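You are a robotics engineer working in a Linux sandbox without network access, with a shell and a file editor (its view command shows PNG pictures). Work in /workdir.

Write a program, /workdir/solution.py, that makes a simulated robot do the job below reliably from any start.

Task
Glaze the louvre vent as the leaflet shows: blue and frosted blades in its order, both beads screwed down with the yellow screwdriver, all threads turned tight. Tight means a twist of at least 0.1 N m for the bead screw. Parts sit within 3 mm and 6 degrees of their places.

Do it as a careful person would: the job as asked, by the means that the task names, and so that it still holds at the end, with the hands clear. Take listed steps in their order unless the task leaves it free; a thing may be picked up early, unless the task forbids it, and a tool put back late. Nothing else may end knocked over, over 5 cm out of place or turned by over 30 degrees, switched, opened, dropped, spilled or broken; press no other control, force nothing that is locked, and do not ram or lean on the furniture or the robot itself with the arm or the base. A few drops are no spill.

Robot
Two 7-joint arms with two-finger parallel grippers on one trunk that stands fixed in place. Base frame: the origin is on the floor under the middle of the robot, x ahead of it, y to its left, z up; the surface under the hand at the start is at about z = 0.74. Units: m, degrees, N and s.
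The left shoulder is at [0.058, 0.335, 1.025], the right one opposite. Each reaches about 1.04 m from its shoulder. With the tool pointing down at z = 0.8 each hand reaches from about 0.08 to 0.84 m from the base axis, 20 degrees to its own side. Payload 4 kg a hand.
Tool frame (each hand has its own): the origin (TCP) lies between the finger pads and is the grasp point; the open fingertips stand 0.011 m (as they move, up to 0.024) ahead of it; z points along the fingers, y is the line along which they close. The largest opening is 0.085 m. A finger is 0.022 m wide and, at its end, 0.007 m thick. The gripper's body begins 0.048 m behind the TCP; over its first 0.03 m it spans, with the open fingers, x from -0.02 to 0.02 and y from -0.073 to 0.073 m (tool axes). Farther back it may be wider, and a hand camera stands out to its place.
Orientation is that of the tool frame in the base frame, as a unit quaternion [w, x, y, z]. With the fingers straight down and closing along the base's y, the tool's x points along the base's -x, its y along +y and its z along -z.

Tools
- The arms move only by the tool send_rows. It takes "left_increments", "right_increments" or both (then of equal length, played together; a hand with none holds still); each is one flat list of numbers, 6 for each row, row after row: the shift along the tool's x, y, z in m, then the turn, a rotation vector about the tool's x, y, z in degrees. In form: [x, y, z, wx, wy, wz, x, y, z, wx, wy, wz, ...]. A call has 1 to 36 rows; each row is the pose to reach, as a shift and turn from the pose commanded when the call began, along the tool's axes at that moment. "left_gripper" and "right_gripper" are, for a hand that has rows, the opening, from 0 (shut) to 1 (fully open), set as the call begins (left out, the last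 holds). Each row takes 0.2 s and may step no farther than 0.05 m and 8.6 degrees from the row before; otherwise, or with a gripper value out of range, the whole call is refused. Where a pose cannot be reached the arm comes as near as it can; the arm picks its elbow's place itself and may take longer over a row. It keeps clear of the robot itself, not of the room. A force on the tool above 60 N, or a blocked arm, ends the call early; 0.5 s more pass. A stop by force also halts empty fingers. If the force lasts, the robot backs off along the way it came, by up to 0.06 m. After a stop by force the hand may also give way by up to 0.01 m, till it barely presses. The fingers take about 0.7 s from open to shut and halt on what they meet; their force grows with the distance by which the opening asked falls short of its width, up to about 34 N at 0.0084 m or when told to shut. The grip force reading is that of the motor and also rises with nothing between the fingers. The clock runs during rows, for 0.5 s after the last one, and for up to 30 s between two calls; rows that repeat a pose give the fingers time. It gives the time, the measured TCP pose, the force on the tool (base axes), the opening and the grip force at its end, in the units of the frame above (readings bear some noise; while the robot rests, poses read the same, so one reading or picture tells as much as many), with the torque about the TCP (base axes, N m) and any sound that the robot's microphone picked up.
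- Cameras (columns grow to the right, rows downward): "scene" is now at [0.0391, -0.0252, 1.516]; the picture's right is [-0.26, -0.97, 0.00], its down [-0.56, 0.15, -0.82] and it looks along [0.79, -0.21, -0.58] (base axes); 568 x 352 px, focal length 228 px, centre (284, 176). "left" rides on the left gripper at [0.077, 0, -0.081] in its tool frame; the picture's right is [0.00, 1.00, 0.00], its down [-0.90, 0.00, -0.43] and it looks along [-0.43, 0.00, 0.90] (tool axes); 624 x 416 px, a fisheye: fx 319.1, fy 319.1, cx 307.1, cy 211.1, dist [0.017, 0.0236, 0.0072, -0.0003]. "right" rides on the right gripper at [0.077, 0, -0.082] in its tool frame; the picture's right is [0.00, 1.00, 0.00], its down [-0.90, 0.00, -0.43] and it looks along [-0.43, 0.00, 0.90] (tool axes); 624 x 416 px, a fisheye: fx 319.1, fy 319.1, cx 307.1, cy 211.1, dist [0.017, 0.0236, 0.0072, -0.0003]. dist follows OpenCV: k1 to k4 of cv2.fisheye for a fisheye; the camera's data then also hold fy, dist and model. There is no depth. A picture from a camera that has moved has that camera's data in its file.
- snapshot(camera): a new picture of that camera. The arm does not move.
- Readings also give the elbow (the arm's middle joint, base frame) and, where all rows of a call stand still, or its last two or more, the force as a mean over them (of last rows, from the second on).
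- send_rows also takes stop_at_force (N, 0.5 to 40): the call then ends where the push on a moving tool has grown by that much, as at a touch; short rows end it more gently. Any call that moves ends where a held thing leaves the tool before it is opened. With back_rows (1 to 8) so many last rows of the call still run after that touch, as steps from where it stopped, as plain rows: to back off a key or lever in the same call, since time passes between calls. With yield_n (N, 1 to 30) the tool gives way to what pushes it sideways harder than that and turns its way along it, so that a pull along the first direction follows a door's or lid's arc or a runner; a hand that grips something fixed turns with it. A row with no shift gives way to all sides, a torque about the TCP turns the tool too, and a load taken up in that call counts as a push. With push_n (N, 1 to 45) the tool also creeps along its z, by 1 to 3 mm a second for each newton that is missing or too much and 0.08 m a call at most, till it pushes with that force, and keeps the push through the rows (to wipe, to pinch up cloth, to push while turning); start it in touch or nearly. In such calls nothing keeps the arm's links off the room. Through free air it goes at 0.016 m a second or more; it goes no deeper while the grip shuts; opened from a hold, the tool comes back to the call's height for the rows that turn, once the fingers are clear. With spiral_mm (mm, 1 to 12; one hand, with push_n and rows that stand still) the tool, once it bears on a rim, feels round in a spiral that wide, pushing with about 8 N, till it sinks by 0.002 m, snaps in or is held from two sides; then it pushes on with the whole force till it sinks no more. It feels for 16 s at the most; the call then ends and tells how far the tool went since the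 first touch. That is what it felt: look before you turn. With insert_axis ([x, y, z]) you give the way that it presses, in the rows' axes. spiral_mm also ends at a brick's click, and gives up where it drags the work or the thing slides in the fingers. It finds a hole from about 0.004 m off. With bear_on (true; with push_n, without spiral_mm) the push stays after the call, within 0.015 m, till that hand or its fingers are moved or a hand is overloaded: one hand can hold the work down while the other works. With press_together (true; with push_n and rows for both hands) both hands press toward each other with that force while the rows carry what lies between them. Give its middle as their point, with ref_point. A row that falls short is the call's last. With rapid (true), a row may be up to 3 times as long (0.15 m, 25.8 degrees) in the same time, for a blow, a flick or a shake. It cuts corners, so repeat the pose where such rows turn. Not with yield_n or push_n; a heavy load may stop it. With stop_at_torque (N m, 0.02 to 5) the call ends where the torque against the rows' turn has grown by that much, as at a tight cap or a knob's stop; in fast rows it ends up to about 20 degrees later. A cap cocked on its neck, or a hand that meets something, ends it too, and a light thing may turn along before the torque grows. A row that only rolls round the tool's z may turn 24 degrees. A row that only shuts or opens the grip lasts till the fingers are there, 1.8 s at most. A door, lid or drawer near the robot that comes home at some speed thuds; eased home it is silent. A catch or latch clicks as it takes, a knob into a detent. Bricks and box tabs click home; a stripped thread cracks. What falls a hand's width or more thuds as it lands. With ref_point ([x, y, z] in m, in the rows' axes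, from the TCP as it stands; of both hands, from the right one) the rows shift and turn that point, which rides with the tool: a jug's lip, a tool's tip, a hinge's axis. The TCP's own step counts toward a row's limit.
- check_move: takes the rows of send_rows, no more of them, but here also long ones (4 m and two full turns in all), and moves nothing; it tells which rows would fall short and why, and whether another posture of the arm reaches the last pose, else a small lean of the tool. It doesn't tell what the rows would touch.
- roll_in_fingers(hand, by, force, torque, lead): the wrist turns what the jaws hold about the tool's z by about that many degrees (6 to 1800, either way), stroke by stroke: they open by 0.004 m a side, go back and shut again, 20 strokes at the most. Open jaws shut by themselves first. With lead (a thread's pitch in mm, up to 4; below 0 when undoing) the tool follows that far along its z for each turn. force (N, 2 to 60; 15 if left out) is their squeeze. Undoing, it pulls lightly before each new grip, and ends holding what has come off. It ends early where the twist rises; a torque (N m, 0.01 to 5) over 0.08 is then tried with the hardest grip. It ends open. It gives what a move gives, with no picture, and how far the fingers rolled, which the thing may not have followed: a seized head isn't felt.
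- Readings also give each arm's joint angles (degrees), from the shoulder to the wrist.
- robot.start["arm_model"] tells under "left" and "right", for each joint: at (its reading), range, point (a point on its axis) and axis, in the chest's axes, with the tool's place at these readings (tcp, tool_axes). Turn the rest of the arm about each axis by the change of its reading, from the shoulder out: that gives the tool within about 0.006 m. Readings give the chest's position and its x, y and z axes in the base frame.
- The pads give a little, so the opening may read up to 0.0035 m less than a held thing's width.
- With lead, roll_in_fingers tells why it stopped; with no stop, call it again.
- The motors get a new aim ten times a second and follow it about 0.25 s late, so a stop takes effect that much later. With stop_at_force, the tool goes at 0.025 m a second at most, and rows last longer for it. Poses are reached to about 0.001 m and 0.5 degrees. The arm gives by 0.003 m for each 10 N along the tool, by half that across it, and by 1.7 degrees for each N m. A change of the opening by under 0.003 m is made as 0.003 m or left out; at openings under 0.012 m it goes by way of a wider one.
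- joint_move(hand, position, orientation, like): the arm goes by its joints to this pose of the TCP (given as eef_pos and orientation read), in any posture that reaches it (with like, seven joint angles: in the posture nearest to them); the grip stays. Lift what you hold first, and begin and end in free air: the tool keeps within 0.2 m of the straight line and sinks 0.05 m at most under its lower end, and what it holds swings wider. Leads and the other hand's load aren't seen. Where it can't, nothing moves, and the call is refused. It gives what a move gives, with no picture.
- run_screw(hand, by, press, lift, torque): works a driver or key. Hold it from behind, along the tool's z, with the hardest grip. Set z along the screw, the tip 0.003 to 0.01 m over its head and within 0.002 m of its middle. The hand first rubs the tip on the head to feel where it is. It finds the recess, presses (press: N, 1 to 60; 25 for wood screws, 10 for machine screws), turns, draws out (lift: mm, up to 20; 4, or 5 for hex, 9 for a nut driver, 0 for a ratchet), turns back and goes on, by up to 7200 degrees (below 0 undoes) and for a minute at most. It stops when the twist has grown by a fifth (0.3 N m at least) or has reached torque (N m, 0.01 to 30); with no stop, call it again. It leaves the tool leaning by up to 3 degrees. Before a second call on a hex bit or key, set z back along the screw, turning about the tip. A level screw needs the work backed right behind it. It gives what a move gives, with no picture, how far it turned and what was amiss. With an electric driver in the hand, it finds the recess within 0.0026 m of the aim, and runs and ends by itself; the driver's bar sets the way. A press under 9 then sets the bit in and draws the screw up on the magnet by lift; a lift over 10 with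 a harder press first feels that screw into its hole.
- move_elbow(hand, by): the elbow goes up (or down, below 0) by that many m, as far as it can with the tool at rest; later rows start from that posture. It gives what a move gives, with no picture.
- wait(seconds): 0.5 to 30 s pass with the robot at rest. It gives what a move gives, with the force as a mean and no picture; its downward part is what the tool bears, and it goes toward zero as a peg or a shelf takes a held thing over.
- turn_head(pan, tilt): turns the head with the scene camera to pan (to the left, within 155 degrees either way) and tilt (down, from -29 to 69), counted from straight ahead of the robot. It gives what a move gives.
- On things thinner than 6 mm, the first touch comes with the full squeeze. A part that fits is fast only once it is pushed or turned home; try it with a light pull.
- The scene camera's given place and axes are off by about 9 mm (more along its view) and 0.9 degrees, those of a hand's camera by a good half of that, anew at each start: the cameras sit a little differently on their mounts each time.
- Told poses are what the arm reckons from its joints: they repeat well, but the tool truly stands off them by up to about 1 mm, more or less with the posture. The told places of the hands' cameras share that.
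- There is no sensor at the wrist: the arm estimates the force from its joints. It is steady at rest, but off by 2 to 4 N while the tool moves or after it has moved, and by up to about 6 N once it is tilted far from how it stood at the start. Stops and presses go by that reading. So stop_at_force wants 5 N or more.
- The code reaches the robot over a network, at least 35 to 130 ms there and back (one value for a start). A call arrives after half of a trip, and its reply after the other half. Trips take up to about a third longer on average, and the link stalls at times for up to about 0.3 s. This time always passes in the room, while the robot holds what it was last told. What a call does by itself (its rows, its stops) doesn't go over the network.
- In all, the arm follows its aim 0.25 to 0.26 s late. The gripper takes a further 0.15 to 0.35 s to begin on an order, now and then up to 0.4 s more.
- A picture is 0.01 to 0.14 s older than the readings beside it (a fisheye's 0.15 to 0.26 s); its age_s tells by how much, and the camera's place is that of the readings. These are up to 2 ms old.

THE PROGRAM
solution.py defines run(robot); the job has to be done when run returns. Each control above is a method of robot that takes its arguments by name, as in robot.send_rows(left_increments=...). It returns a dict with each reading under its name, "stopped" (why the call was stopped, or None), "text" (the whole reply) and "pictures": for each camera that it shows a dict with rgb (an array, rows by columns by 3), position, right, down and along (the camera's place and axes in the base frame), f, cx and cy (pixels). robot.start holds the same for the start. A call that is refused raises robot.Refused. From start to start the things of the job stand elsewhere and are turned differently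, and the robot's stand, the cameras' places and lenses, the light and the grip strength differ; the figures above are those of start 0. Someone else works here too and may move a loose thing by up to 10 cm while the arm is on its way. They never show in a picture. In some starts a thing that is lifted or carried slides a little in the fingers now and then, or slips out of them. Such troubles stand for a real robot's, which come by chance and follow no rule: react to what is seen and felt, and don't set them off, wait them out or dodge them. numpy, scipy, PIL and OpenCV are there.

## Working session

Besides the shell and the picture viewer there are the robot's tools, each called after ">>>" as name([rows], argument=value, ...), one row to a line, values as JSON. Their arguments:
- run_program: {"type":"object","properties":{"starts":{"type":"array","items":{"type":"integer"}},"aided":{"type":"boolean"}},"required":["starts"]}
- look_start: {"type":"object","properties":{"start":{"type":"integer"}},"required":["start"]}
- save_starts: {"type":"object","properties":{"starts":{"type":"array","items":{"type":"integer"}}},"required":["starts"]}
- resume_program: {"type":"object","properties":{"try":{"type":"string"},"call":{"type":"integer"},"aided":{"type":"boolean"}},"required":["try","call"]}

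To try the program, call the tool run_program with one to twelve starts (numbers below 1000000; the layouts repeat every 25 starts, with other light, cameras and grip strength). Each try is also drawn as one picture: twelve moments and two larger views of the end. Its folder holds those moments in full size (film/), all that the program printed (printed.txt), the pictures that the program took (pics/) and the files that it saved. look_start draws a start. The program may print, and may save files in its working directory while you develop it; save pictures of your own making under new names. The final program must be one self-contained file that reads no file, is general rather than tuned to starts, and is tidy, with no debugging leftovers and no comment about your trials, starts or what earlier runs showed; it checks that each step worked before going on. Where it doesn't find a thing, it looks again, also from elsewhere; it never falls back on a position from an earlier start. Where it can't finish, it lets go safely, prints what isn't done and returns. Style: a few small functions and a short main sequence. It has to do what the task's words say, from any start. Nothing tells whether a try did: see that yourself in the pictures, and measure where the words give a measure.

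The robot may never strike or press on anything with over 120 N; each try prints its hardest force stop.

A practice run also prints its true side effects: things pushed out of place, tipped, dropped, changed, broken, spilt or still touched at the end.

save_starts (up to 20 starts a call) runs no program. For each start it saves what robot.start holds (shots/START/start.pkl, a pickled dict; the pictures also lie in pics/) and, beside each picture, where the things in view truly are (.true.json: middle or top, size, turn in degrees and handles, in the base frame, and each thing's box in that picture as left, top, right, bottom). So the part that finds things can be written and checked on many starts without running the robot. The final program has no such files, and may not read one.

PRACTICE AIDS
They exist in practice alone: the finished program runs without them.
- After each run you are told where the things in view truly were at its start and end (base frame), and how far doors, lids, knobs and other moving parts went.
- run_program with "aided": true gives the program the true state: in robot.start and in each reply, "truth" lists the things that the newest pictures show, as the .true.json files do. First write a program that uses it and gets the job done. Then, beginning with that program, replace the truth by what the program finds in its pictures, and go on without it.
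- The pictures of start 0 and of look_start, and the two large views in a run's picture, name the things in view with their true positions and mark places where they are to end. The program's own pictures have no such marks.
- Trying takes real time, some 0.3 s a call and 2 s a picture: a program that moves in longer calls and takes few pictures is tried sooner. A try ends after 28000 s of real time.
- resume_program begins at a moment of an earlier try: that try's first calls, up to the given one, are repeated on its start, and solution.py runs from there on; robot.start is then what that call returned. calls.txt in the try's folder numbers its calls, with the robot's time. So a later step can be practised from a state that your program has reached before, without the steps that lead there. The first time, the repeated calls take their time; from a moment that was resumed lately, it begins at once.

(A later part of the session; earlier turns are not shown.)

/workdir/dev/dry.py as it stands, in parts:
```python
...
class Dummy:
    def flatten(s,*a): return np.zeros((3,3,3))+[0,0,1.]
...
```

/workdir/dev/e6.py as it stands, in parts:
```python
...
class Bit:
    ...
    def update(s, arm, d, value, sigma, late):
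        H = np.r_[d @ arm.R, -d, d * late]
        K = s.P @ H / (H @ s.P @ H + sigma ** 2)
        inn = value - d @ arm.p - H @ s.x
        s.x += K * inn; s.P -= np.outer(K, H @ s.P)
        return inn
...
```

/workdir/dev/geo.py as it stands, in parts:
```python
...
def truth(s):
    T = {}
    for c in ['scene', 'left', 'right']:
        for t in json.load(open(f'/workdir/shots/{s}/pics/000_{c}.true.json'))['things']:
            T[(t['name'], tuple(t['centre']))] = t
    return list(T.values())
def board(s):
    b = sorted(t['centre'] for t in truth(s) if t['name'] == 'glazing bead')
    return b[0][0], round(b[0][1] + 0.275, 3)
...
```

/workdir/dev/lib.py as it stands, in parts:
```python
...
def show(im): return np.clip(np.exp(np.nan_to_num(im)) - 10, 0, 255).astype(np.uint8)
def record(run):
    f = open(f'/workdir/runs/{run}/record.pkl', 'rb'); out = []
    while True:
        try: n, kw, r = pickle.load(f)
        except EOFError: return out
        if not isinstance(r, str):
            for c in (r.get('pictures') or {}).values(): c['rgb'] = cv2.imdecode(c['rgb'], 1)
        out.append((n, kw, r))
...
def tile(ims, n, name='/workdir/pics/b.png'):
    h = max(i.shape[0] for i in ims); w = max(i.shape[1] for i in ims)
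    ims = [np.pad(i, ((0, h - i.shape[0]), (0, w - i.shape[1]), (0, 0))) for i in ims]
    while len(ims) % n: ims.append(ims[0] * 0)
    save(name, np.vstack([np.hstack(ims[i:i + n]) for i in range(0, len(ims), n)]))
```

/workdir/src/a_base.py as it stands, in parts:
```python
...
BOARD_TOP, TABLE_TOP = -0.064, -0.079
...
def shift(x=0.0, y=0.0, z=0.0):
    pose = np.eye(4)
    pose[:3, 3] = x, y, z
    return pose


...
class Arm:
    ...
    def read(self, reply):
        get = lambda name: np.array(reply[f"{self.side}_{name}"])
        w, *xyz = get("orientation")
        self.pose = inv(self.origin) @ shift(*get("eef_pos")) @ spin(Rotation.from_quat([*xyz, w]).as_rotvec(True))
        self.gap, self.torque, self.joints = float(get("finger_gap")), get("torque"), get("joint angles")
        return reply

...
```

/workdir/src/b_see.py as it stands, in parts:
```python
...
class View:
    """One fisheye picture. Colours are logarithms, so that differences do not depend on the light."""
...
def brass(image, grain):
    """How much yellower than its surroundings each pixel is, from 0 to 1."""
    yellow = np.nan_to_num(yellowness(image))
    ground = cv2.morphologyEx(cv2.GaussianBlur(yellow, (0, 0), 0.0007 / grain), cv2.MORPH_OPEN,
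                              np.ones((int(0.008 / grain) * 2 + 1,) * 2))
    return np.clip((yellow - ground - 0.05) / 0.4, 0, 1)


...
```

```bash
cd /workdir; cat dev/tipv.py; cat dev/dry.py; cat dev/d1.py; ls runs/018*; tail -20 runs/018_start4/notes.txt
```

```text
def project(c, P):
    v = (np.asarray(P, float) - c['position']) @ np.array([c['right'], c['down'], c['along']]).T
    r = np.hypot(v[..., 0], v[..., 1]) + 1e-12
    t = np.arctan2(r, v[..., 2]); k = c['dist']; t2 = t * t
    d = t * (1 + t2 * (k[0] + t2 * (k[1] + t2 * (k[2] + t2 * k[3])))) / r
    return np.stack([c['cx'] + c['f'] * d * v[..., 0], c['cy'] + c['fy'] * d * v[..., 1]], -1)
def peak(score):
    j, i = np.unravel_index(np.argmax(score[1:-1, 1:-1]), (score.shape[0] - 2, score.shape[1] - 2))
    return i + 1, j + 1, score[j + 1, i + 1]
def contrast(im, inside, outside):
    k = inside / inside.sum() - outside / outside.sum()
    return cv2.filter2D(im, -1, k.astype(np.float32), borderType=cv2.BORDER_REPLICATE)
def side_view(c, hole, dbg=None):
    """head and tip on the upright plane through the hole: (across, height) in m."""
    look = hole - np.array(c['position']); slope = -look[2] / np.hypot(*look[:2])
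    n = np.cross(look, Z); n /= np.linalg.norm(n)
    u, v = np.arange(-0.025, 0.025, 0.0002), np.arange(-0.012, 0.045, 0.0002)
    uv = project(c, hole + u[None, :, None] * n + v[:, None, None] * Z).astype(np.float32)
    im = np.log(cv2.remap(c['rgb'].astype(np.float32), uv[..., 0], uv[..., 1], cv2.INTER_LINEAR) + 8)
    yellow = im[..., 1] * 2 - im[..., 0] - im[..., 2]
    odd = np.clip((yellow - np.median(yellow[v < 0.008][:, np.abs(u) < 0.014])) / 0.6, 0, 1)
    a, b = np.meshgrid(*[np.arange(-0.016, 0.0161, 0.0002)] * 2)
    def head(r):
        w = slope * np.sqrt(np.clip(r * r - a * a, 0, 1)); grow = r - 0.0052
        return (np.abs(a) < r) & (b < w + grow * 0.5 - 0.0008) & (b > -0.004 - w - grow * 0.5)
    s = contrast(odd.astype(np.float32), head(0.0052), head(0.0075) & ~head(0.0052) & (np.abs(a) > 0.003))
    s[(v < -0.002) | (v > 0.016)] = -9
    i, j, q = peak(s); H = (u[i], v[j], q)
    def tip(g):
        return (np.abs(a) < g + np.clip(0.0008 + b * 0.5, -1, 0.0026)) & (b > -g) & (b < 0.0125 + g)
    s = contrast(-im[..., 0], tip(0), tip(0.0018) & ~tip(0))
    s[v < H[1] - 0.001] = -9
    i, j, q = peak(s); T = (u[i], v[j], q)
    if dbg is not None:
        o = np.clip(np.exp(im) ** 0.7 * 5, 0, 255).astype(np.uint8)
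        for P in (H, T): cv2.circle(o, (int((P[0] - u[0]) / 0.0002), int((P[1] - v[0]) / 0.0002)), 2, (255, 0, 0), -1)
        dbg.append(np.hstack([o[::-1, 50:-50], np.repeat((odd[::-1, 50:-50] * 255).astype(np.uint8)[..., None], 3, 2)]))
    return n, np.array(H), np.array(T)
exec(open('/workdir/dev/lib.py').read())
from fk import FK
class Fake:
    Refused=RuntimeError
    def __init__(s,n):
        s.start=start(n); s.K={a:FK(s.start,a) for a in('left','right')}; s.q={a:np.array(s.start[a+'_joint angles'],float) for a in s.K}; s.log=[]; s.tag=''
    def T(s,a):
        p,R,pts,_=s.K[a].fk(np.radians(s.q[a])); T=shift(*p); T[:3,:3]=R; return T,pts
    def rec(s,a):
        T,pts=s.T(a); s.log.append((s.tag,a,s.q[a].copy(),pts[3].copy(),pts[5].copy(),norm(pts[5]-pts[1])))
    def reply(s):
        r={'stopped':None}
        for a in s.K:
            T,_=s.T(a); x,y,z,w=Rotation.from_matrix(T[:3,:3]).as_quat()
            r.update({a+'_eef_pos':place(T),a+'_orientation':[w,x,y,z],a+'_finger_gap':0,a+'_torque':[0,0,0],a+'_joint angles':s.q[a]})
        return r
    def send_rows(s,**k):
        for a in s.K:
            if a+'_increments' in k:
                T0,_=s.T(a)
                for r in np.reshape(k[a+'_increments'],(-1,6)):
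                    G=T0@shift(*r[:3])@spin(r[3:]); s.q[a]=s.K[a].follow(s.q[a],place(G),G[:3,:3],n=2); s.rec(a)
        return s.reply()
    def joint_move(s,hand,position,orientation,like):
        w,*v=orientation; s.q[hand]=s.K[hand].follow(like,np.array(position),Rotation.from_quat([*v,w]).as_matrix(),n=3); return s.reply()
    def move_elbow(s,hand,by):
        K=s.K[hand]; T,_=s.T(hand)
        for _ in range(80):
            q=np.radians(s.q[hand]); tp,tR,pts,axs=K.fk(q); J=np.vstack([np.cross(axs,tp-pts).T,axs.T]); n=np.linalg.svd(J)[2][-1]
            dz=(K.fk(q+n*1e-3)[2][3][2]-pts[3][2])/1e-3*np.sign(by)
            if abs(dz)<0.008: break
            s.q[hand]=K.follow(np.degrees(q+n*np.sign(dz)*0.04),place(T),T[:3,:3],n=1); s.rec(hand)
        return s.reply()
    def report(s,by):
        for tag in dict.fromkeys(l[0] for l in s.log):
            for a in s.K:
                L=[l for l in s.log if l[0]==tag and l[1]==a]
                if not L: continue
                q=np.array([l[2] for l in L]); e=np.array([l[3] for l in L]); sp=[l[5] for l in L]
                print(f"  {tag:8s}{a[0]} elbow y-by {e[:,1].min()-by:.2f}..{e[:,1].max()-by:.2f} z>{e[:,2].min():.2f} span {min(sp):.2f}..{max(sp):.3f} q",' '.join(f'{a:.0f}:{b:.0f}' for a,b in zip(q.min(0),q.max(0))))
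class Dummy:
    def flatten(s,*a): return np.zeros((3,3,3))+[0,0,1.]
Arm.look=lambda s:Dummy(); Arm.expect=lambda *a:None; note=lambda *a:None
fit=lambda view,pose,*a,**k:(pose,1)
def setup(n):
    r=Fake(n); left,right=Arm(r,'left'),Arm(r,'right'); bx,by=board(n)
    left.settle(shift(0.56, 0.2, 1.04) @ slanted(30), -35); right.settle(shift(0.56, -0.22, 1.06) @ slanted(35), 30)
    for a in (left,right): a.rebase(shift(bx+0.025,by,0.819))
    return r,left,right,by
exec(open('/workdir/dev/dry.py').read())
for n in (4,15,11,1):
    r,left,right,by=setup(n); print(n,board(n))
    r.tag='cal'; left.park()
    for arm in (right,left):
        for distance, yaw, roll, lean in ((0.27, 0, 15, 15), (0.25, -20, 50, 12), (0.25, 55, 10, 25), (0.23, 45, -15, 30), (0.27, 5, 10, 48)): arm.go(gaze(distance, -arm.sign * yaw, -arm.sign * roll, lean))
        if arm is right: right.park()
    left.park()
    for k,j in enumerate((1,0,3,2,5,4)):
        r.tag='blade0' if k==0 else 'blades'
        blades_in_rack=lambda v,b:[RACK@shift(y=-0.09+0.036*j)]
        fit_blade(left,right,k,True)
    r.tag='beads'; left.park(); right.park()
    for side in (FAR,NEAR): fit_bead(right,side)
    r.report(by)
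runs/018_start11:
calls.txt
film
film.png
notes.txt
pics
printed.txt
record.pkl
solution.py

runs/018_start13:
calls.txt
film
film.png
notes.txt
pics
printed.txt
record.pkl
solution.py

runs/018_start21:
calls.txt
film
film.png
notes.txt
pics
printed.txt
record.pkl
solution.py

runs/018_start4:
calls.txt
film
film.png
notes.txt
pics
printed.txt
record.pkl
solution.py
[0|0] wall 00:41:21
[20|4] frame 0.4654 [ 0.7179 -0.1475  0.8217] 0.0947
[36|16] calibrate right 29 0.3995 [ 1.7064 -0.0086  1.2707  0.2808 -0.1323 -0.1113  3.0233 -2.1127 -1.0832  0.0848] [ 0.721  -0.1496  0.8206] 0.1795
[45|18] leaflet [True, False, False, True, False, True]
[62|30] calibrate left 29 0.5164 [-1.2189 -2.0711 -3.358  -0.583  -0.5254 -0.2764  1.4896 -2.7136 -3.0931 -0.1576] [ 0.7194 -0.1502  0.8186] -0.063
[75|34] rack -0.09 True 0.0023 0.1461
[75|34] rack -0.054 True -0.0368 -0.0273
[76|36] edge 0.7674 [-0.0243  0.2453  0.006 ] -0.112 [ 43.6  48.8  40.   72.8 -29.9  49.   -3.3]
[96|49] EXTRA [('left hand out of reach, approached as far as the arm can', 'row 1')]
[96|50] blade 0.9757 0.2092 [-0.001   0.0001 -0.0033] 0.2921 [ 0.     -0.0002 -0.0009] 0.2645 [3.7718 4.3311 4.6797]
[102|52] short -0.0005 [ 0.02 -0.28 -0.2 ] [-14.2  63.4 -42.2  80.8  -1.6  18.   -5.2]
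[104|55] seated 0.9336 [ 0.      0.0004 -0.    ] [  8.   49.4  -6.9  90.8 -94.3  42.1  56. ]
[107|57] rack -0.09 False 0.0067 0.1465
[108|59] edge 0.6471 [-0.0246  0.2093  0.006 ] -0.224 [ 43.8  50.   35.7  68.  -24.3  50.8 -10.9]
[115|64] STOP stopped in row 5 (left hand): the held thing left the tool; the commanded pose is now the measured one
[118|65] GAP 0.0
[118|65] end wall 00:44:45 cpu 15.6704
```

```bash
cd /workdir; cat > dev/s0.py <<'E'
exec(open('/workdir/dev/lib.py').read())
d=pickle.load(open('/workdir/dev/board.pkl','rb'))
print(type(d), len(d))
if isinstance(d,dict):
    for k,v in d.items(): print(k,type(v), len(v) if hasattr(v,'__len__') else '')
    v=list(d.values())[0]; print([type(x) for x in v] if not isinstance(v,dict) else v.keys())
print(truth(1))
rec=record('018_start4')
for i in range(59,66):
    n,kw,r=rec[i]; print(i,n,r['time'],r['left_eef_pos'],r['left_finger_gap'],r['left_finger_force'],r.get('stopped'))
print(rec[64][2]['text'][:900])
E
python dev/s0.py; cat dev/geo.py | head -40
```

```text
<class 'dict'> 4
1 <class 'tuple'> 2
4 <class 'tuple'> 2
6 <class 'tuple'> 2
22 <class 'tuple'> 2
[<class 'numpy.ndarray'>, <class 'list'>]
[{'name': 'blue blade', 'centre': [0.695, 0.296, 0.79], 'size': [0.005, 0.15, 0.07], 'yaw': -90.0, 'tilt': 0, 'foot_top_z': [0.755, 0.825], 'box': [566, 216, 613, 315]}, {'name': 'frosted blade', 'centre': [0.695, 0.26, 0.79], 'size': [0.005, 0.15, 0.07], 'yaw': -90.0, 'tilt': 0, 'foot_top_z': [0.755, 0.825], 'box': [535, 216, 599, 320]}, {'name': 'frosted blade', 'centre': [0.695, 0.368, 0.79], 'size': [0.005, 0.15, 0.07], 'yaw': -90.0, 'tilt': 0, 'foot_top_z': [0.755, 0.825], 'box': [594, 215, 639, 310]}, {'name': 'blue blade', 'centre': [0.695, 0.332, 0.79], 'size': [0.005, 0.15, 0.07], 'yaw': -90.0, 'tilt':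 0, 'foot_top_z': [0.755, 0.825], 'box': [581, 215, 627, 312]}, {'name': 'frosted blade', 'centre': [0.695, 0.44, 0.79], 'size': [0.005, 0.15, 0.07], 'yaw': -90.0, 'tilt': 0, 'foot_top_z': [0.755, 0.825], 'box': [618, 215, 661, 305]}, {'name': 'blue blade', 'centre': [0.695, 0.404, 0.79], 'size': [0.005, 0.15, 0.07], 'yaw': -90.0, 'tilt': 0, 'foot_top_z': [0.755, 0.825], 'box': [606, 215, 650, 307]}, {'name': 'glazing bead', 'centre': [0.695, -0.165, 0.768], 'size': [0.3, 0.028, 0.01], 'yaw': 0.0, 'tilt': 0, 'foot_top_z': [0.763, 0.773], 'box': [289, 164, 313, 347]}, {'name': 'glazing bead', 'centre': [0.695, -0.225, 0.768], 'size': [0.3, 0.028, 0.01], 'yaw': 0.0, 'tilt': 0, 'foot_top_z': [0.763, 0.773], 'box': [236, 165, 275, 346]}, {'name': 'bead screw', 'centre': [0.517, -0.292, 0.744], 'size': [0.011, 0.011, 0.018], 'yaw': -54.0, 'tilt': 78, 'foot_top_z': [0.736, 0.753], 'box': [192, 132, 202, 148]}, {'name': 'bead screw', 'centre': [0.564, -0.078, 0.764], 'size': [0.011, 0.011, 0.018], 'yaw': 138.0, 'tilt': 0, 'foot_top_z': [0.755, 0.773], 'box': [370, 176, 380, 186]}, {'name': 'cross screwdriver', 'centre': [0.74, -0.31, 0.77], 'size': [0.204, 0.034, 0.031], 'yaw': 0.0, 'tilt': 0, 'foot_top_z': [0.755, 0.786], 'handles': [[0.683, -0.31, 0.77]], 'box': [180, 233, 219, 338]}, {'name': 'louvre frame', 'centre': [0.72, 0.05, 0.79], 'size': [0.3, 0.192, 0.071], 'yaw': -90.0, 'tilt': 0, 'foot_top_z': [0.755, 0.826], 'box': [343, 219, 566, 357]}, {'name': 'louvre job board', 'centre': [0.695, 0.05, 0.755], 'size': [0.84, 0.33, 0.031], 'yaw': -90.0, 'tilt': 0, 'foot_top_z': [0.74, 0.771], 'box': [142, 150, 656, 335]}]
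import numpy as np, cv2, pickle, json
def project(c, P):
    P = np.asarray(P, float)
    v = (P - c['position']) @ np.array([c['right'], c['down'], c['along']]).T
    if 'dist' not in c:
        return v[..., :2] / v[..., 2:] * c['f'] + [c['cx'], c['cy']]
    r = np.hypot(v[..., 0], v[..., 1]) + 1e-12
    t = np.arctan2(r, v[..., 2]); k = c['dist']; t2 = t * t
    d = t * (1 + t2 * (k[0] + t2 * (k[1] + t2 * (k[2] + t2 * k[3])))) / r
    return np.stack([c['cx'] + c['f'] * d * v[..., 0], c['cy'] + c['fy'] * d * v[..., 1]], -1)
def ray(c, uv):
    uv = np.asarray(uv, float)
    x = (uv[..., 0] - c['cx']) / c['f']; y = (uv[..., 1] - c['cy']) / c.get('fy', c['f'])
    if 'dist' in c:
        d = np.hypot(x, y) + 1e-12; t = d.copy(); k = c['dist']
        for _ in range(12):
            t2 = t * t; t = d / (1 + t2 * (k[0] + t2 * (k[1] + t2 * (k[2] + t2 * k[3]))))
        v = np.stack([x / d * np.sin(t), y / d * np.sin(t), np.cos(t)], -1)
    else:
        v = np.stack([x, y, np.ones_like(x)], -1); v /= np.linalg.norm(v, axis=-1, keepdims=True)
    return v @ np.array([c['right'], c['down'], c['along']])
def hit(c, uv, z, ax=2):
    d = ray(c, uv); p = np.asarray(c['position'])
    return p + d * ((z - p[ax]) / d[..., ax])[..., None]
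def plane(c, o, a, b, na, nb, res):
    """picture of the plane o + i*res*a + j*res*b"""
    i, j = np.meshgrid(np.arange(na), np.arange(nb))
    P = np.asarray(o) + i[..., None] * res * np.asarray(a) + j[..., None] * res * np.asarray(b)
    uv = project(c, P).astype(np.float32)
    return cv2.remap(c['rgb'], uv[..., 0], uv[..., 1], cv2.INTER_CUBIC)
def truth(s):
    T = {}
    for c in ['scene', 'left', 'right']:
        for t in json.load(open(f'/workdir/shots/{s}/pics/000_{c}.true.json'))['things']:
            T[(t['name'], tuple(t['centre']))] = t
    return list(T.values())
def board(s):
    b = sorted(t['centre'] for t in truth(s) if t['name'] == 'glazing bead')
    return b[0][0], round(b[0][1] + 0.275, 3)
def start(s): return pickle.load(open(f'/workdir/shots/{s}/start.pkl', 'rb'))Traceback (most recent call last):
  File "/workdir/dev/s0.py", line 10, in <module>
    n,kw,r=rec[i]; print(i,n,r['time'],r['left_eef_pos'],r['left_finger_gap'],r['left_finger_force'],r.get('stopped'))
                             ~^^^^^^^^
KeyError: 'time'
```

```bash
cd /workdir; cat > dev/s0.py <<'E'
exec(open('/workdir/dev/lib.py').read())
d=pickle.load(open('/workdir/dev/board.pkl','rb'))
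F,L=d[1]; print(F,len(L),type(L[0]), L[0].keys() if isinstance(L[0],dict) else '')
for c in L: print(np.round(np.array(c['position'])-F[:3],3), np.round(c['along'],2))
rec=record('018_start4')
for i in range(60,66):
    n,kw,r=rec[i]; print(i,n,r.get('time'),r.get('left_eef_pos'),r.get('left_finger_gap'),r.get('left_finger_force'),r.get('stopped'))
for s in range(25):
    try: bx,by=board(s)
    except Exception as e: print(s,e); continue
    print(s,(bx,by),[(int((t['centre'][0]-bx-0.025)*1e3),int((t['centre'][1]-by)*1e3),int((t['centre'][2]-0.819)*1e3),t['tilt'],int(t['yaw'])) for t in truth(s) if t['name']=='bead screw'])
E
python dev/s0.py
```

```text
[[ 1.      0.0051  0.      0.7207]
 [-0.0051  1.      0.      0.049 ]
 [ 0.      0.      1.      0.8186]
 [ 0.      0.      0.      1.    ]] 2 <class 'dict'> dict_keys(['told', 'pose', 'focus', 'centre', 'lens', 'image'])Traceback (most recent call last):
  File "/workdir/dev/s0.py", line 4, in <module>
    for c in L: print(np.round(np.array(c['position'])-F[:3],3), np.round(c['along'],2))
                                        ~^^^^^^^^^^^^
KeyError: 'position'
```

```bash
cd /workdir; sed -i "s/^for c in L: .*/for c in L: print(place(inv(F)@c['pose']), c['pose'][:3,2])/" dev/s0.py; python dev/s0.py
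```

```text
[[ 1.      0.0051  0.      0.7207]
 [-0.0051  1.      0.      0.049 ]
 [ 0.      0.      1.      0.8186]
 [ 0.      0.      0.      1.    ]] 2 <class 'dict'> dict_keys(['told', 'pose', 'focus', 'centre', 'lens', 'image'])
[-0.0787 -0.312   0.2349] [-0.0517 -0.0021 -0.9987]
[-0.1434 -0.3331  0.1353] [-0.1422  0.0088 -0.9898]
60 send_rows 109.5 [0.6949, 0.059, 0.843] 0.0204 0.1 None
61 send_rows 110.6 [0.6946, 0.0595, 0.8234] 0.0204 0.1 None
62 send_rows 112.0 [0.6946, 0.0592, 0.8233] 0.0052 23.2 None
63 send_rows 113.8 [0.6946, 0.0591, 0.8233] 0.0048 22.5 None
64 send_rows 115.1 [0.6945, 0.0588, 0.9056] 0.0 20.4 stopped in row 5 (left hand): the held thing left the tool; the commanded pose is now the measured one
65 send_rows 118.2 [0.6304, -0.1169, 0.9486] 0.0 20.2 None
0 (0.695, -0.05) [(-141, -99, -54, 0, -162), (-195, -279, -69, 0, -6)]
1 (0.695, 0.05) [(-202, -341, -74, 78, -54), (-156, -128, -54, 0, 138)]
2 (0.695, 0.0) [(-37, -417, -54, 0, -44), (-107, -398, -54, 0, -1)]
3 (0.745, -0.1) [(-161, -145, -54, 0, 4), (-107, -384, -54, 0, 60)]
4 (0.695, -0.15) [(-59, -399, -54, 0, 44), (-109, -358, -54, 0, 106)]
5 (0.695, -0.05) [(-51, -429, -69, 0, 22), (-101, -345, -54, 0, -30)]
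6 (0.745, -0.1) [(-197, -109, -69, 0, 75), (-199, -179, -74, 77, 62)]
7 (0.695, -0.05) [(-78, -318, -54, 0, 161)]
8 (0.695, 0.05) [(-159, -124, -54, 0, -157), (-135, -163, -54, 0, 121)]
9 (0.745, -0.05) [(-200, -185, -69, 0, -28), (-171, -357, -54, 0, -178)]
10 (0.745, -0.05) [(-165, -175, -54, 0, 67), (-81, -323, -54, 0, -116)]
11 (0.745, 0.05) [(-135, -66, -54, 0, 79), (-181, -309, -54, 0, -14)]
12 (0.695, -0.1) [(-99, -313, -54, 0, 138), (-163, -160, -54, 0, -118)]
13 (0.695, 0.0) [(-40, -410, -54, 0, 162), (-200, -387, -74, 78, 127)]
14 (0.745, -0.05) [(-72, -315, -54, 0, -7), (-162, -112, -54, 0, 134)]
15 (0.745, -0.1) [(-199, -198, -69, 0, 63), (-107, -355, -54, 0, 140)]
16 (0.695, 0.0) [(-198, -394, -69, 0, -79), (-166, -428, -69, 0, 127)]
17 (0.695, 0.05) [(-168, -100, -54, 0, 61), (-180, -340, -54, 0, -176)]
18 (0.745, 0.0) [(-185, -380, -54, 0, 52), (-101, -413, -54, 0, -101)]
19 (0.695, -0.05) [(-135, -172, -54, 0, 11), (-199, -231, -69, 0, -155)]
20 (0.695, -0.1) [(-174, -95, -54, 0, -60), (-143, -109, -54, 0, 109)]
21 (0.745, -0.05) [(-169, -143, -54, 0, -82), (-203, -251, -74, 77, -91)]
22 (0.695, 0.05) [(-185, -31, -54, 0, -156), (-190, -432, -74, 78, 168)]
23 (0.695, 0.0) [(-157, -80, -54, 0, -112), (-173, -348, -54, 0, -12)]
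24 (0.745, -0.05) [(-81, -398, -54, 0, -176)]
```

```bash
cd /workdir; cat > dev/s1.py <<'E'
exec(open('/workdir/dev/lib.py').read())
d=pickle.load(open('/workdir/dev/board.pkl','rb'))
ims=[]
for s,(F,L) in d.items():
    for c in L[1:]:
        v=View.__new__(View); v.__dict__.update(c); v.pose=inv(F)@v.pose
        g=0.0007
        xs,ys=np.arange(-0.25,0.05,g),np.arange(-0.48,-0.15,g)
        im=v.flatten(shift(z=BOARD_TOP+0.01),xs,ys); b=brass(im,g)
        ims.append(np.vstack([show(im),np.repeat(np.uint8(b*255)[...,None],3,2)]))
tile(ims,4)
E
python dev/s1.py
```

```text
(no output)
```

View /workdir/pics/b.png

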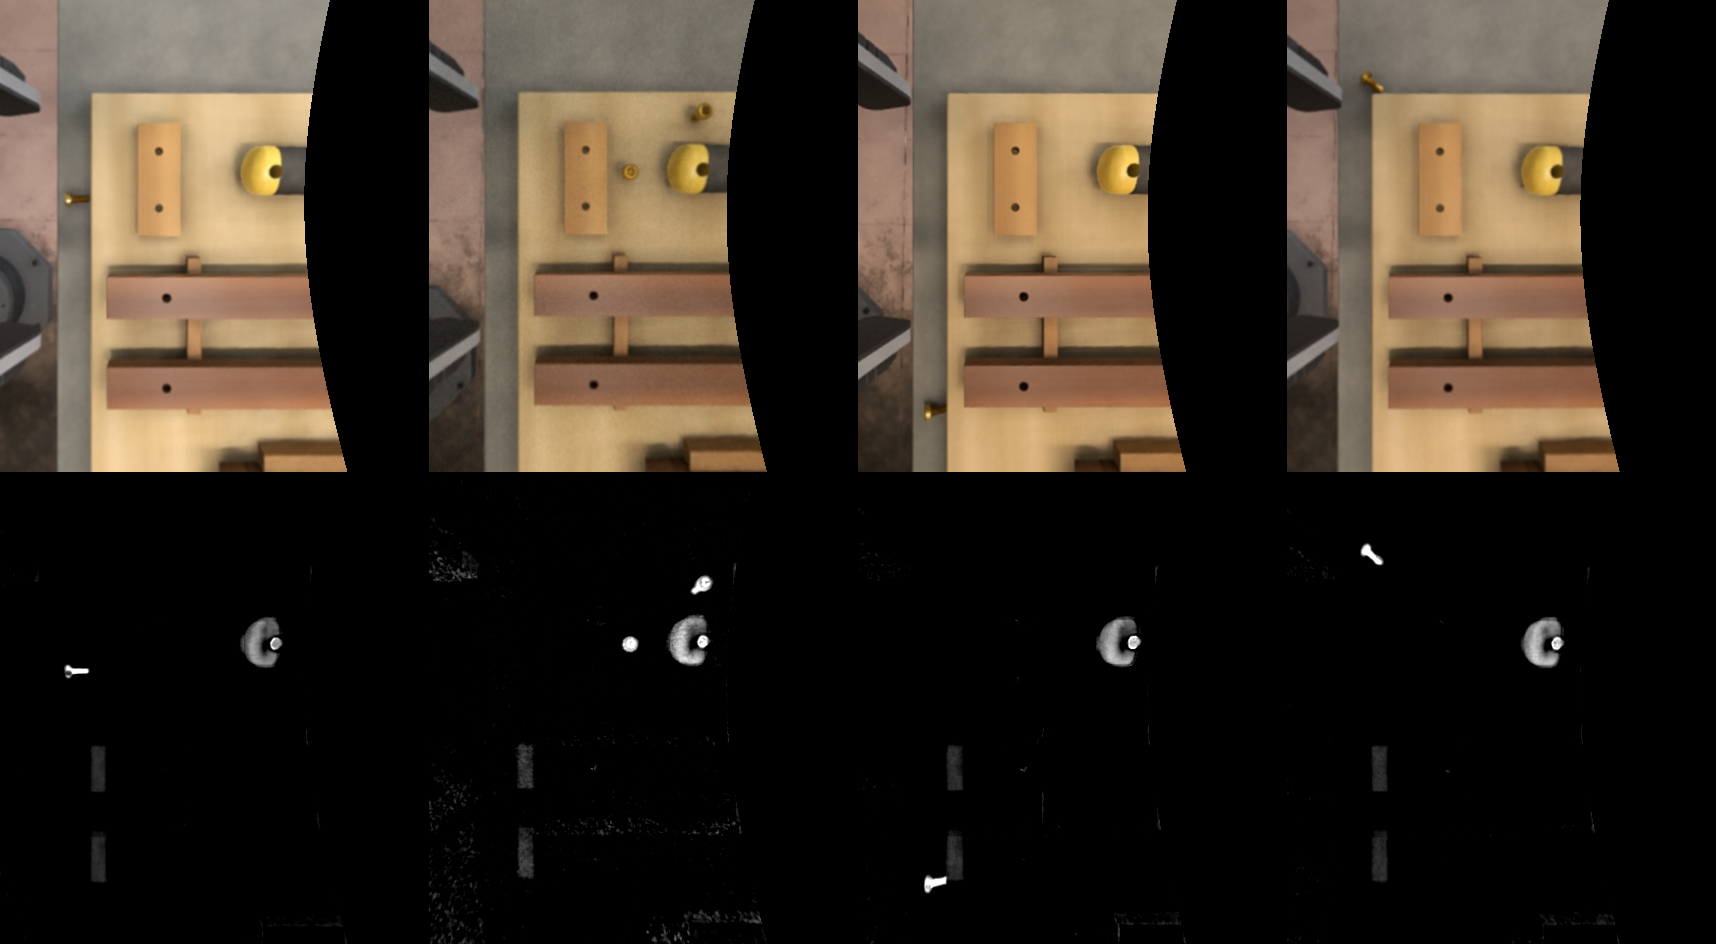

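```bash
cd /workdir; ls dev runs | tr '\n' ' '; echo; cat dev/e4.py; for r in 009 015 016; do ls runs/${r}*; done | head -40; cat > dev/s0.py <<'E'
import pickle,glob
for f in sorted(glob.glob('/workdir/runs/0*/pics.pkl')):
    try:
        d=pickle.load(open(f,'rb'))
        print(f,type(d),len(d), list(d.keys())[:40] if isinstance(d,dict) else '')
    except Exception as e: print(f,e)
E
python dev/s0.py
```

```text
dev: base.py board.pkl cal0.pkl cal0.py d1.py dry.py e1.py e2.py e2h.py e3.py e4.py e5.py e6.py fk.py geo.py kin.py last.py leaf.pkl lib.py m2.py meas.py s0.py s1.py sim1.py sim2.py src_old tipv.py v1.py v10.py v2.py v3.py v4.py v5.py v6.py v7.py v8.py v9.py w1.py w2.py w3.py w4.py  runs: 002_start1 004_start0 005_start0 006_start0 007_start0 008_start0 009_start0 010_start0 011_start0 012_start0 013_start0 014_start0 015_start0 016_start0 017_start1 017_start11 017_start13 017_start22 017_start4 017_start6 018_start11 018_start13 018_start21 018_start4 
def up(a):
    a.take(a.robot.move_elbow(hand=a.side, by=0.3)); a.sync()
def run(robot):
    L, R = Arm(robot, 'left', robot.start), Arm(robot, 'right', robot.start)
    B = np.array([0.695, -0.05, 0.755]); F = B + [0.025, 0, 0]
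    T = rot(Y, -25) @ DOWN
    L.jm(B + [-0.1, 0.28, 0.25], T, -35); L.log('home')
    R.jm(F + [-0.1, -0.22, 0.25], T, 30); R.log('home')
    for side, by, th in ((1, -0.215, 20), (-1, -0.275, 0)):
        c = B + [0, by, 0.008]
        g = c + [-0.0625, 0, 0.0264 + 0.0012]
        R.go(g + [0, 0, 0.05], T, grip=0.045, hold=1); R.snap(f'bead{side}')
        R.go(g, step=0.02); R.grip(0); R.log('gripped')
        off = T.T @ (c - g)
        R.go(g + [0, 0, 0.11], step=0.02)
        Rp = rot(Y, -th) @ rot(Z, 90) @ T
        tgt = F + [side * 0.082, 0, 0.064 + 0.014 * np.sin(np.radians(th))]
        R.go(tgt + [0, 0, 0.06] - Rp @ off, Rp)
        R.go(tgt + [0, 0, 0.014] - Rp @ off, step=0.02, hold=1); R.snap(f'hover{side}'); R.log('hover')
        R.go(tgt + [0, 0, -0.002] - Rp @ off, step=0.003, stop_at_force=6); R.log('down'); print('  above by', (R.p + R.R @ off - tgt) * 1000)
        R.grip(0.04); R.go(R.p - Rp[:, 2] * 0.04, step=0.02, hold=1); R.snap(f'laid{side}')
        R.go(R.p + [0, 0, 0.05])
    A = rot(Y, -40) @ DOWN
    corner = np.array([-0.011, 0, 0.0245])
    for side, head in ((1, [0.579, -0.15, 0.773]), (-1, [0.524, -0.329, 0.758])):
        head = np.array(head); g = head - [0, 0, 0.009] - A @ corner
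        R.go(g + [0, 0, 0.14], A, grip=0.025)
        R.go(g + [0, 0, 0.025], hold=1); R.snap(f'screw{side}'); R.log('over')
        R.go(g, step=0.01); R.grip(0); R.log('gripped')
        R.go(g + [0, 0, 0.13], step=0.03)
        hole = F + [side * 0.082, 0, 0.074]
        Rp = rot(Z, 20) @ A
        tip = A.T @ (head - [0, 0, 0.018] - g)
        R.go(hole + [0, 0, 0.03] - Rp @ tip, Rp)
        R.go(hole + [0, 0, 0.003] - Rp @ tip, step=0.01, hold=1); R.log('hover'); R.snap(f'shover{side}')
        W = rot(X, -75) @ rot(Y, -25) @ DOWN
        L.go(hole + [-0.035, 0.09, 0.07], W, hold=1); L.log('watch'); L.snap(f'swatch{side}')
        R.go(hole + [0, 0, -0.008] - Rp @ tip, step=0.002, stop_at_force=5); R.log('down'); print('  depth', (R.p + R.R @ tip - hole) * 1000)
        R.grip(0.02); R.go(R.p + [0, 0, 0.03], step=0.02, hold=1); R.snap(f'sin{side}'); L.snap(f'sinl{side}')
        L.go(B + [-0.05, 0.25, 0.2])
        R.go(R.p + [0, 0, 0.04])
    R.go([0.62, -0.41, 0.95], DOWN, grip=0.055); up(R)
    for a in (-90, -180): R.go(R=rot(Z, -a) @ DOWN); R.log('yaw')
    P = rot(Z, 180) @ DOWN
    g = np.array([0.685, -0.41, 0.77 + 0.011])
    R.go(g + [0, 0, 0.08], P, hold=1); R.snap('driver')
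    R.go(g, step=0.02); R.grip(0); R.log('gripped')
    R.go(g + [0, 0, 0.1], step=0.03); R.go([0.62, -0.33, 1.02])
    for a in (90, 0): R.go(R=rot(Z, a) @ DOWN); R.log('yaw')
    up(R); R.log('up')
    R.go([0.70, -0.33, 1.03], rot(Y, -90) @ DOWN); R.log('level')
    tip = P.T @ (np.array([0.842, -0.41, 0.77]) - g); print('tip', tip)
    hole = F + [0.082, 0, 0.074]
    Rp = rot(Z, 21) @ rot(Y, -90) @ DOWN
    R.go(hole + [0, 0, 0.04] - Rp @ tip, Rp); up(R)
    R.go(hole + [0, 0, 0.014] - Rp @ tip, Rp, step=0.01, hold=1); R.log('hover')
    L.go(hole + [-0.035, 0.07, 0.05], W, hold=1); L.snap('dwatch'); L.log('watch')
calls.txt
film
film.png
pics
pics.pkl
printed.txt
solution.py
calls.txt
film
film.png
pics
pics.pkl
printed.txt
solution.py
calls.txt
film
film.png
pics
pics.pkl
printed.txt
solution.py
/workdir/runs/004_start0/pics.pkl <class 'dict'> 10 ['leaf1', 'leaf2', 'frame1', 'frame2', 'frame3', 'beads', 'screw', 'driver', 'block', 'rack']
/workdir/runs/005_start0/pics.pkl <class 'dict'> 9 ['a1', 'a7', 'a8', 'a9', 'b3', 'b4', 'g1', 'g2', 'r1']
/workdir/runs/006_start0/pics.pkl <class 'dict'> 21 ['a0', 'a1', 'a2', 'a3', 'a4', 'a5', 'a6', 'a7', 'a8', 'a9', 'b0', 'b1', 'b2', 'b3', 'b4', 'leaf', 'g0', 'g1', 'g2', 'r0', 'r1']
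/workdir/runs/007_start0/pics.pkl <class 'dict'> 21 ['over0', 'lifted0', 'before0', 'watch0', 'own0', 'done0', 'over1', 'lifted1', 'before1', 'watch1', 'own1', 'watch2', 'own2', 'watch3', 'own3', 'watch4', 'own4', 'watch5', 'own5', 'done5', 'end']
/workdir/runs/008_start0/pics.pkl <class 'dict'> 15 ['over0', 'lifted0', 'before0', 'watch0', 'own0', 'done0', 'over1', 'lifted1', 'before1', 'watch1', 'own1', 'over2', 'watch2', 'own2', 'over3']
/workdir/runs/009_start0/pics.pkl <class 'dict'> 18 ['bead1', 'hover1', 'laid1', 'bead-1', 'hover-1', 'laid-1', 'screw1', 'shover1', 'swatch1', 'sin1', 'sinl1', 'screw-1', 'shover-1', 'swatch-1', 'sin-1', 'sinl-1', 'driver', 'dwatch']
/workdir/runs/010_start0/pics.pkl <class 'dict'> 7 ['mid', 'a45', 'a-45', 'a0', 'y-35', 'y-60', 'last']
/workdir/runs/011_start0/pics.pkl <class 'dict'> 4 ['s0', 's30', 'p30', 'p0']
/workdir/runs/012_start0/pics.pkl <class 'dict'> 8 ['u0', 'u1', 'u2', 'u3', 'u4', 'u5', 'u6', 'u7']
/workdir/runs/013_start0/pics.pkl <class 'dict'> 13 ['p', 't0', 'l0', 'b0', 'i0', 't1', 'l1', 'b1', 'i1', 't2', 'l2', 'b2', 'i2']
/workdir/runs/014_start0/pics.pkl <class 'dict'> 21 ['p', 't0', 'l0', 'b0', 'i0', 't1', 'l1', 'b1', 'i1', 't2', 'l2', 'b2', 'i2', 't3', 'l3', 'b3', 'i3', 't4', 'l4', 'b4', 'i4']
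/workdir/runs/015_start0/pics.pkl <class 'dict'> 44 ['y30', 'y0', 'A', 'B', 'A0', 'B0', 'A1', 'B1', 'A2', 'B2', 'A3', 'B3', 'A4', 'B4', 'A5', 'B5', 'A6', 'B6', 'A7', 'B7', 'A8', 'B8', 'A9', 'B9', 'A10', 'B10', 'A11', 'B11', 'A12', 'B12', 'A13', 'B13', 'A14', 'B14', 'A15', 'B15', 'A16', 'B16', 'A17', 'B17']
/workdir/runs/016_start0/pics.pkl <class 'dict'> 14 ['A0', 'B0', 'A1', 'B1', 'A2', 'B2', 'A3', 'B3', 'A4', 'B4', 'A5', 'B5', 'A6', 'B6']
```

```bash
cd /workdir; cat > dev/s0.py <<'E'
exec(open('/workdir/dev/lib.py').read())
d=pickle.load(open('/workdir/runs/009_start0/pics.pkl','rb'))
ims=[]
for k in ['screw-1','shover1','swatch1','sinl1','driver','dwatch']:
    im=d[k]['rgb'].copy(); cv2.putText(im,k,(3,14),0,0.5,(255,0,0)); ims.append(im)
tile(ims,3)
E
python dev/s0.py; cat dev/e6.py | head -50
```

```text
LEVEL = rot(Y, -90) @ DOWN
class Bit:
    """x = tip in the tool frame, top of the screw, extra offset at the stroke's end"""
    def __init__(s, tip, head, az):
        s.x = np.r_[tip, head, 0, 0, 0]; s.az = az
        s.P = np.diag(np.array([4, 8, 8, 3, 3, 2, 1, 1, 1]) ** 2 * 1e-6)
    def update(s, arm, d, value, sigma, late):
        H = np.r_[d @ arm.R, -d, d * late]
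        K = s.P @ H / (H @ s.P @ H + sigma ** 2)
        inn = value - d @ arm.p - H @ s.x
        s.x += K * inn; s.P -= np.outer(K, H @ s.P)
        return inn
    def pose(s, a, h, press=0):
        e = s.x[:3] - [0, 0, 0.011]; e = LEVEL @ e / np.linalg.norm(e); w = np.cross(e, -Z)
        R = rot(Z, s.az + a) @ Rot.from_rotvec(w).as_matrix() @ LEVEL
        give = rot(Z, s.az + a) @ X * 0.17 + rot(Z, s.az) @ X * 0.13 + Z
        return s.x[3:6] - s.x[6:] * (48 - a) / 96 + h * Z - press * give - R @ s.x[:3], R
    def arc(s, a0, a, h, press=0, st=8.2):
        return [s.pose(b, h, press) for b in np.linspace(a0, a, int(abs(a - a0) / st) + 2)[1:]]
def run(robot):
    robot.start = robot.wait(seconds=0.5)
    L, R = Arm(robot, 'left', S0), Arm(robot, 'right', S0)
    B = np.array([0.695, -0.05, 0.755]); F = B + [0.025, 0, 0]
    hole = F + [0.082, 0, 0.074]
    bit = Bit([-0.1491, -0.0101, 0.0214], [0.8017, -0.0504, 0.8333], 21); bit.P *= 0.03
    W = rot(X, -70) @ rot(Y, -25) @ DOWN
    def look(name, late=0):
        c = L.snap(name); n, H, T = side_view(c, hole + [-0.005, 0, 0])
        v = hole - np.array(c['position']); d = np.cross(Z, n); up = Z + d * -v[2] / np.hypot(*v[:2])
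        i = bit.update(R, n, T[0] - H[0], 0.0004, late), bit.update(R, up, T[1] - H[1], 0.001, late)
        return f'[{name} H{H[1] * 1e3:.1f} d{(T[0] - H[0]) * 1e3:.1f},{(T[1] - H[1]) * 1e3:.1f} inn{i[0] * 1e3:.1f},{i[1] * 1e3:.1f}]', H[1]
    def note():
        t = (R.p + R.R @ bit.x[:3] - bit.x[3:6]) * 1000
        return f"({t[0]:.1f},{t[1]:.1f},{t[2]:.1f} F{R.f[2]:.0f} Tz{R.t[2]:.2f} ez{R.err()[1][2]:.2f})"
    def tr(r):
        t = [t for t in r.get('truth', []) if 'bead screw' in t['name'] and t['centre'][0] > 0.75] if isinstance(r.get('truth'), list) else r.get('truth')
        return t
    print(robot.snapshot(camera='left').keys(), tr(robot.wait(seconds=0.5)))
    for k in range(7):
        pr = 0.006 if k < 5 else 0.012
        R.send([bit.pose(48, 0.002), bit.pose(48, -0.003), bit.pose(48, -0.003, pr)]); print(k, note())
        for a in (48, 24, 0, -24):
            r = R.send(bit.arc(a, a - 24, -0.003, pr)); t = tr(robot.snapshot(camera='left'))
            print('   ', note(), [(x['centre'][2], [x[k] for k in x if 'turn' in k or 'yaw' in k]) for x in t], [(k, r[k]) for k in r if 'sound' in k or 'hear' in k])
        bit.P += np.diag(np.array([1, 1.5, 1.5, 0.15, 0.15, 0.2, 0.1, 0.1, 0.1]) ** 2 * 1e-6)
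        R.send([bit.pose(-48, -0.003)] + [bit.pose(-48, 0.004)] * 2); look(f'A{k}', 1)[0]
        R.send(bit.arc(-48, 48, 0.004) + [bit.pose(48, 0.004)]); s, H = look(f'B{k}')
```

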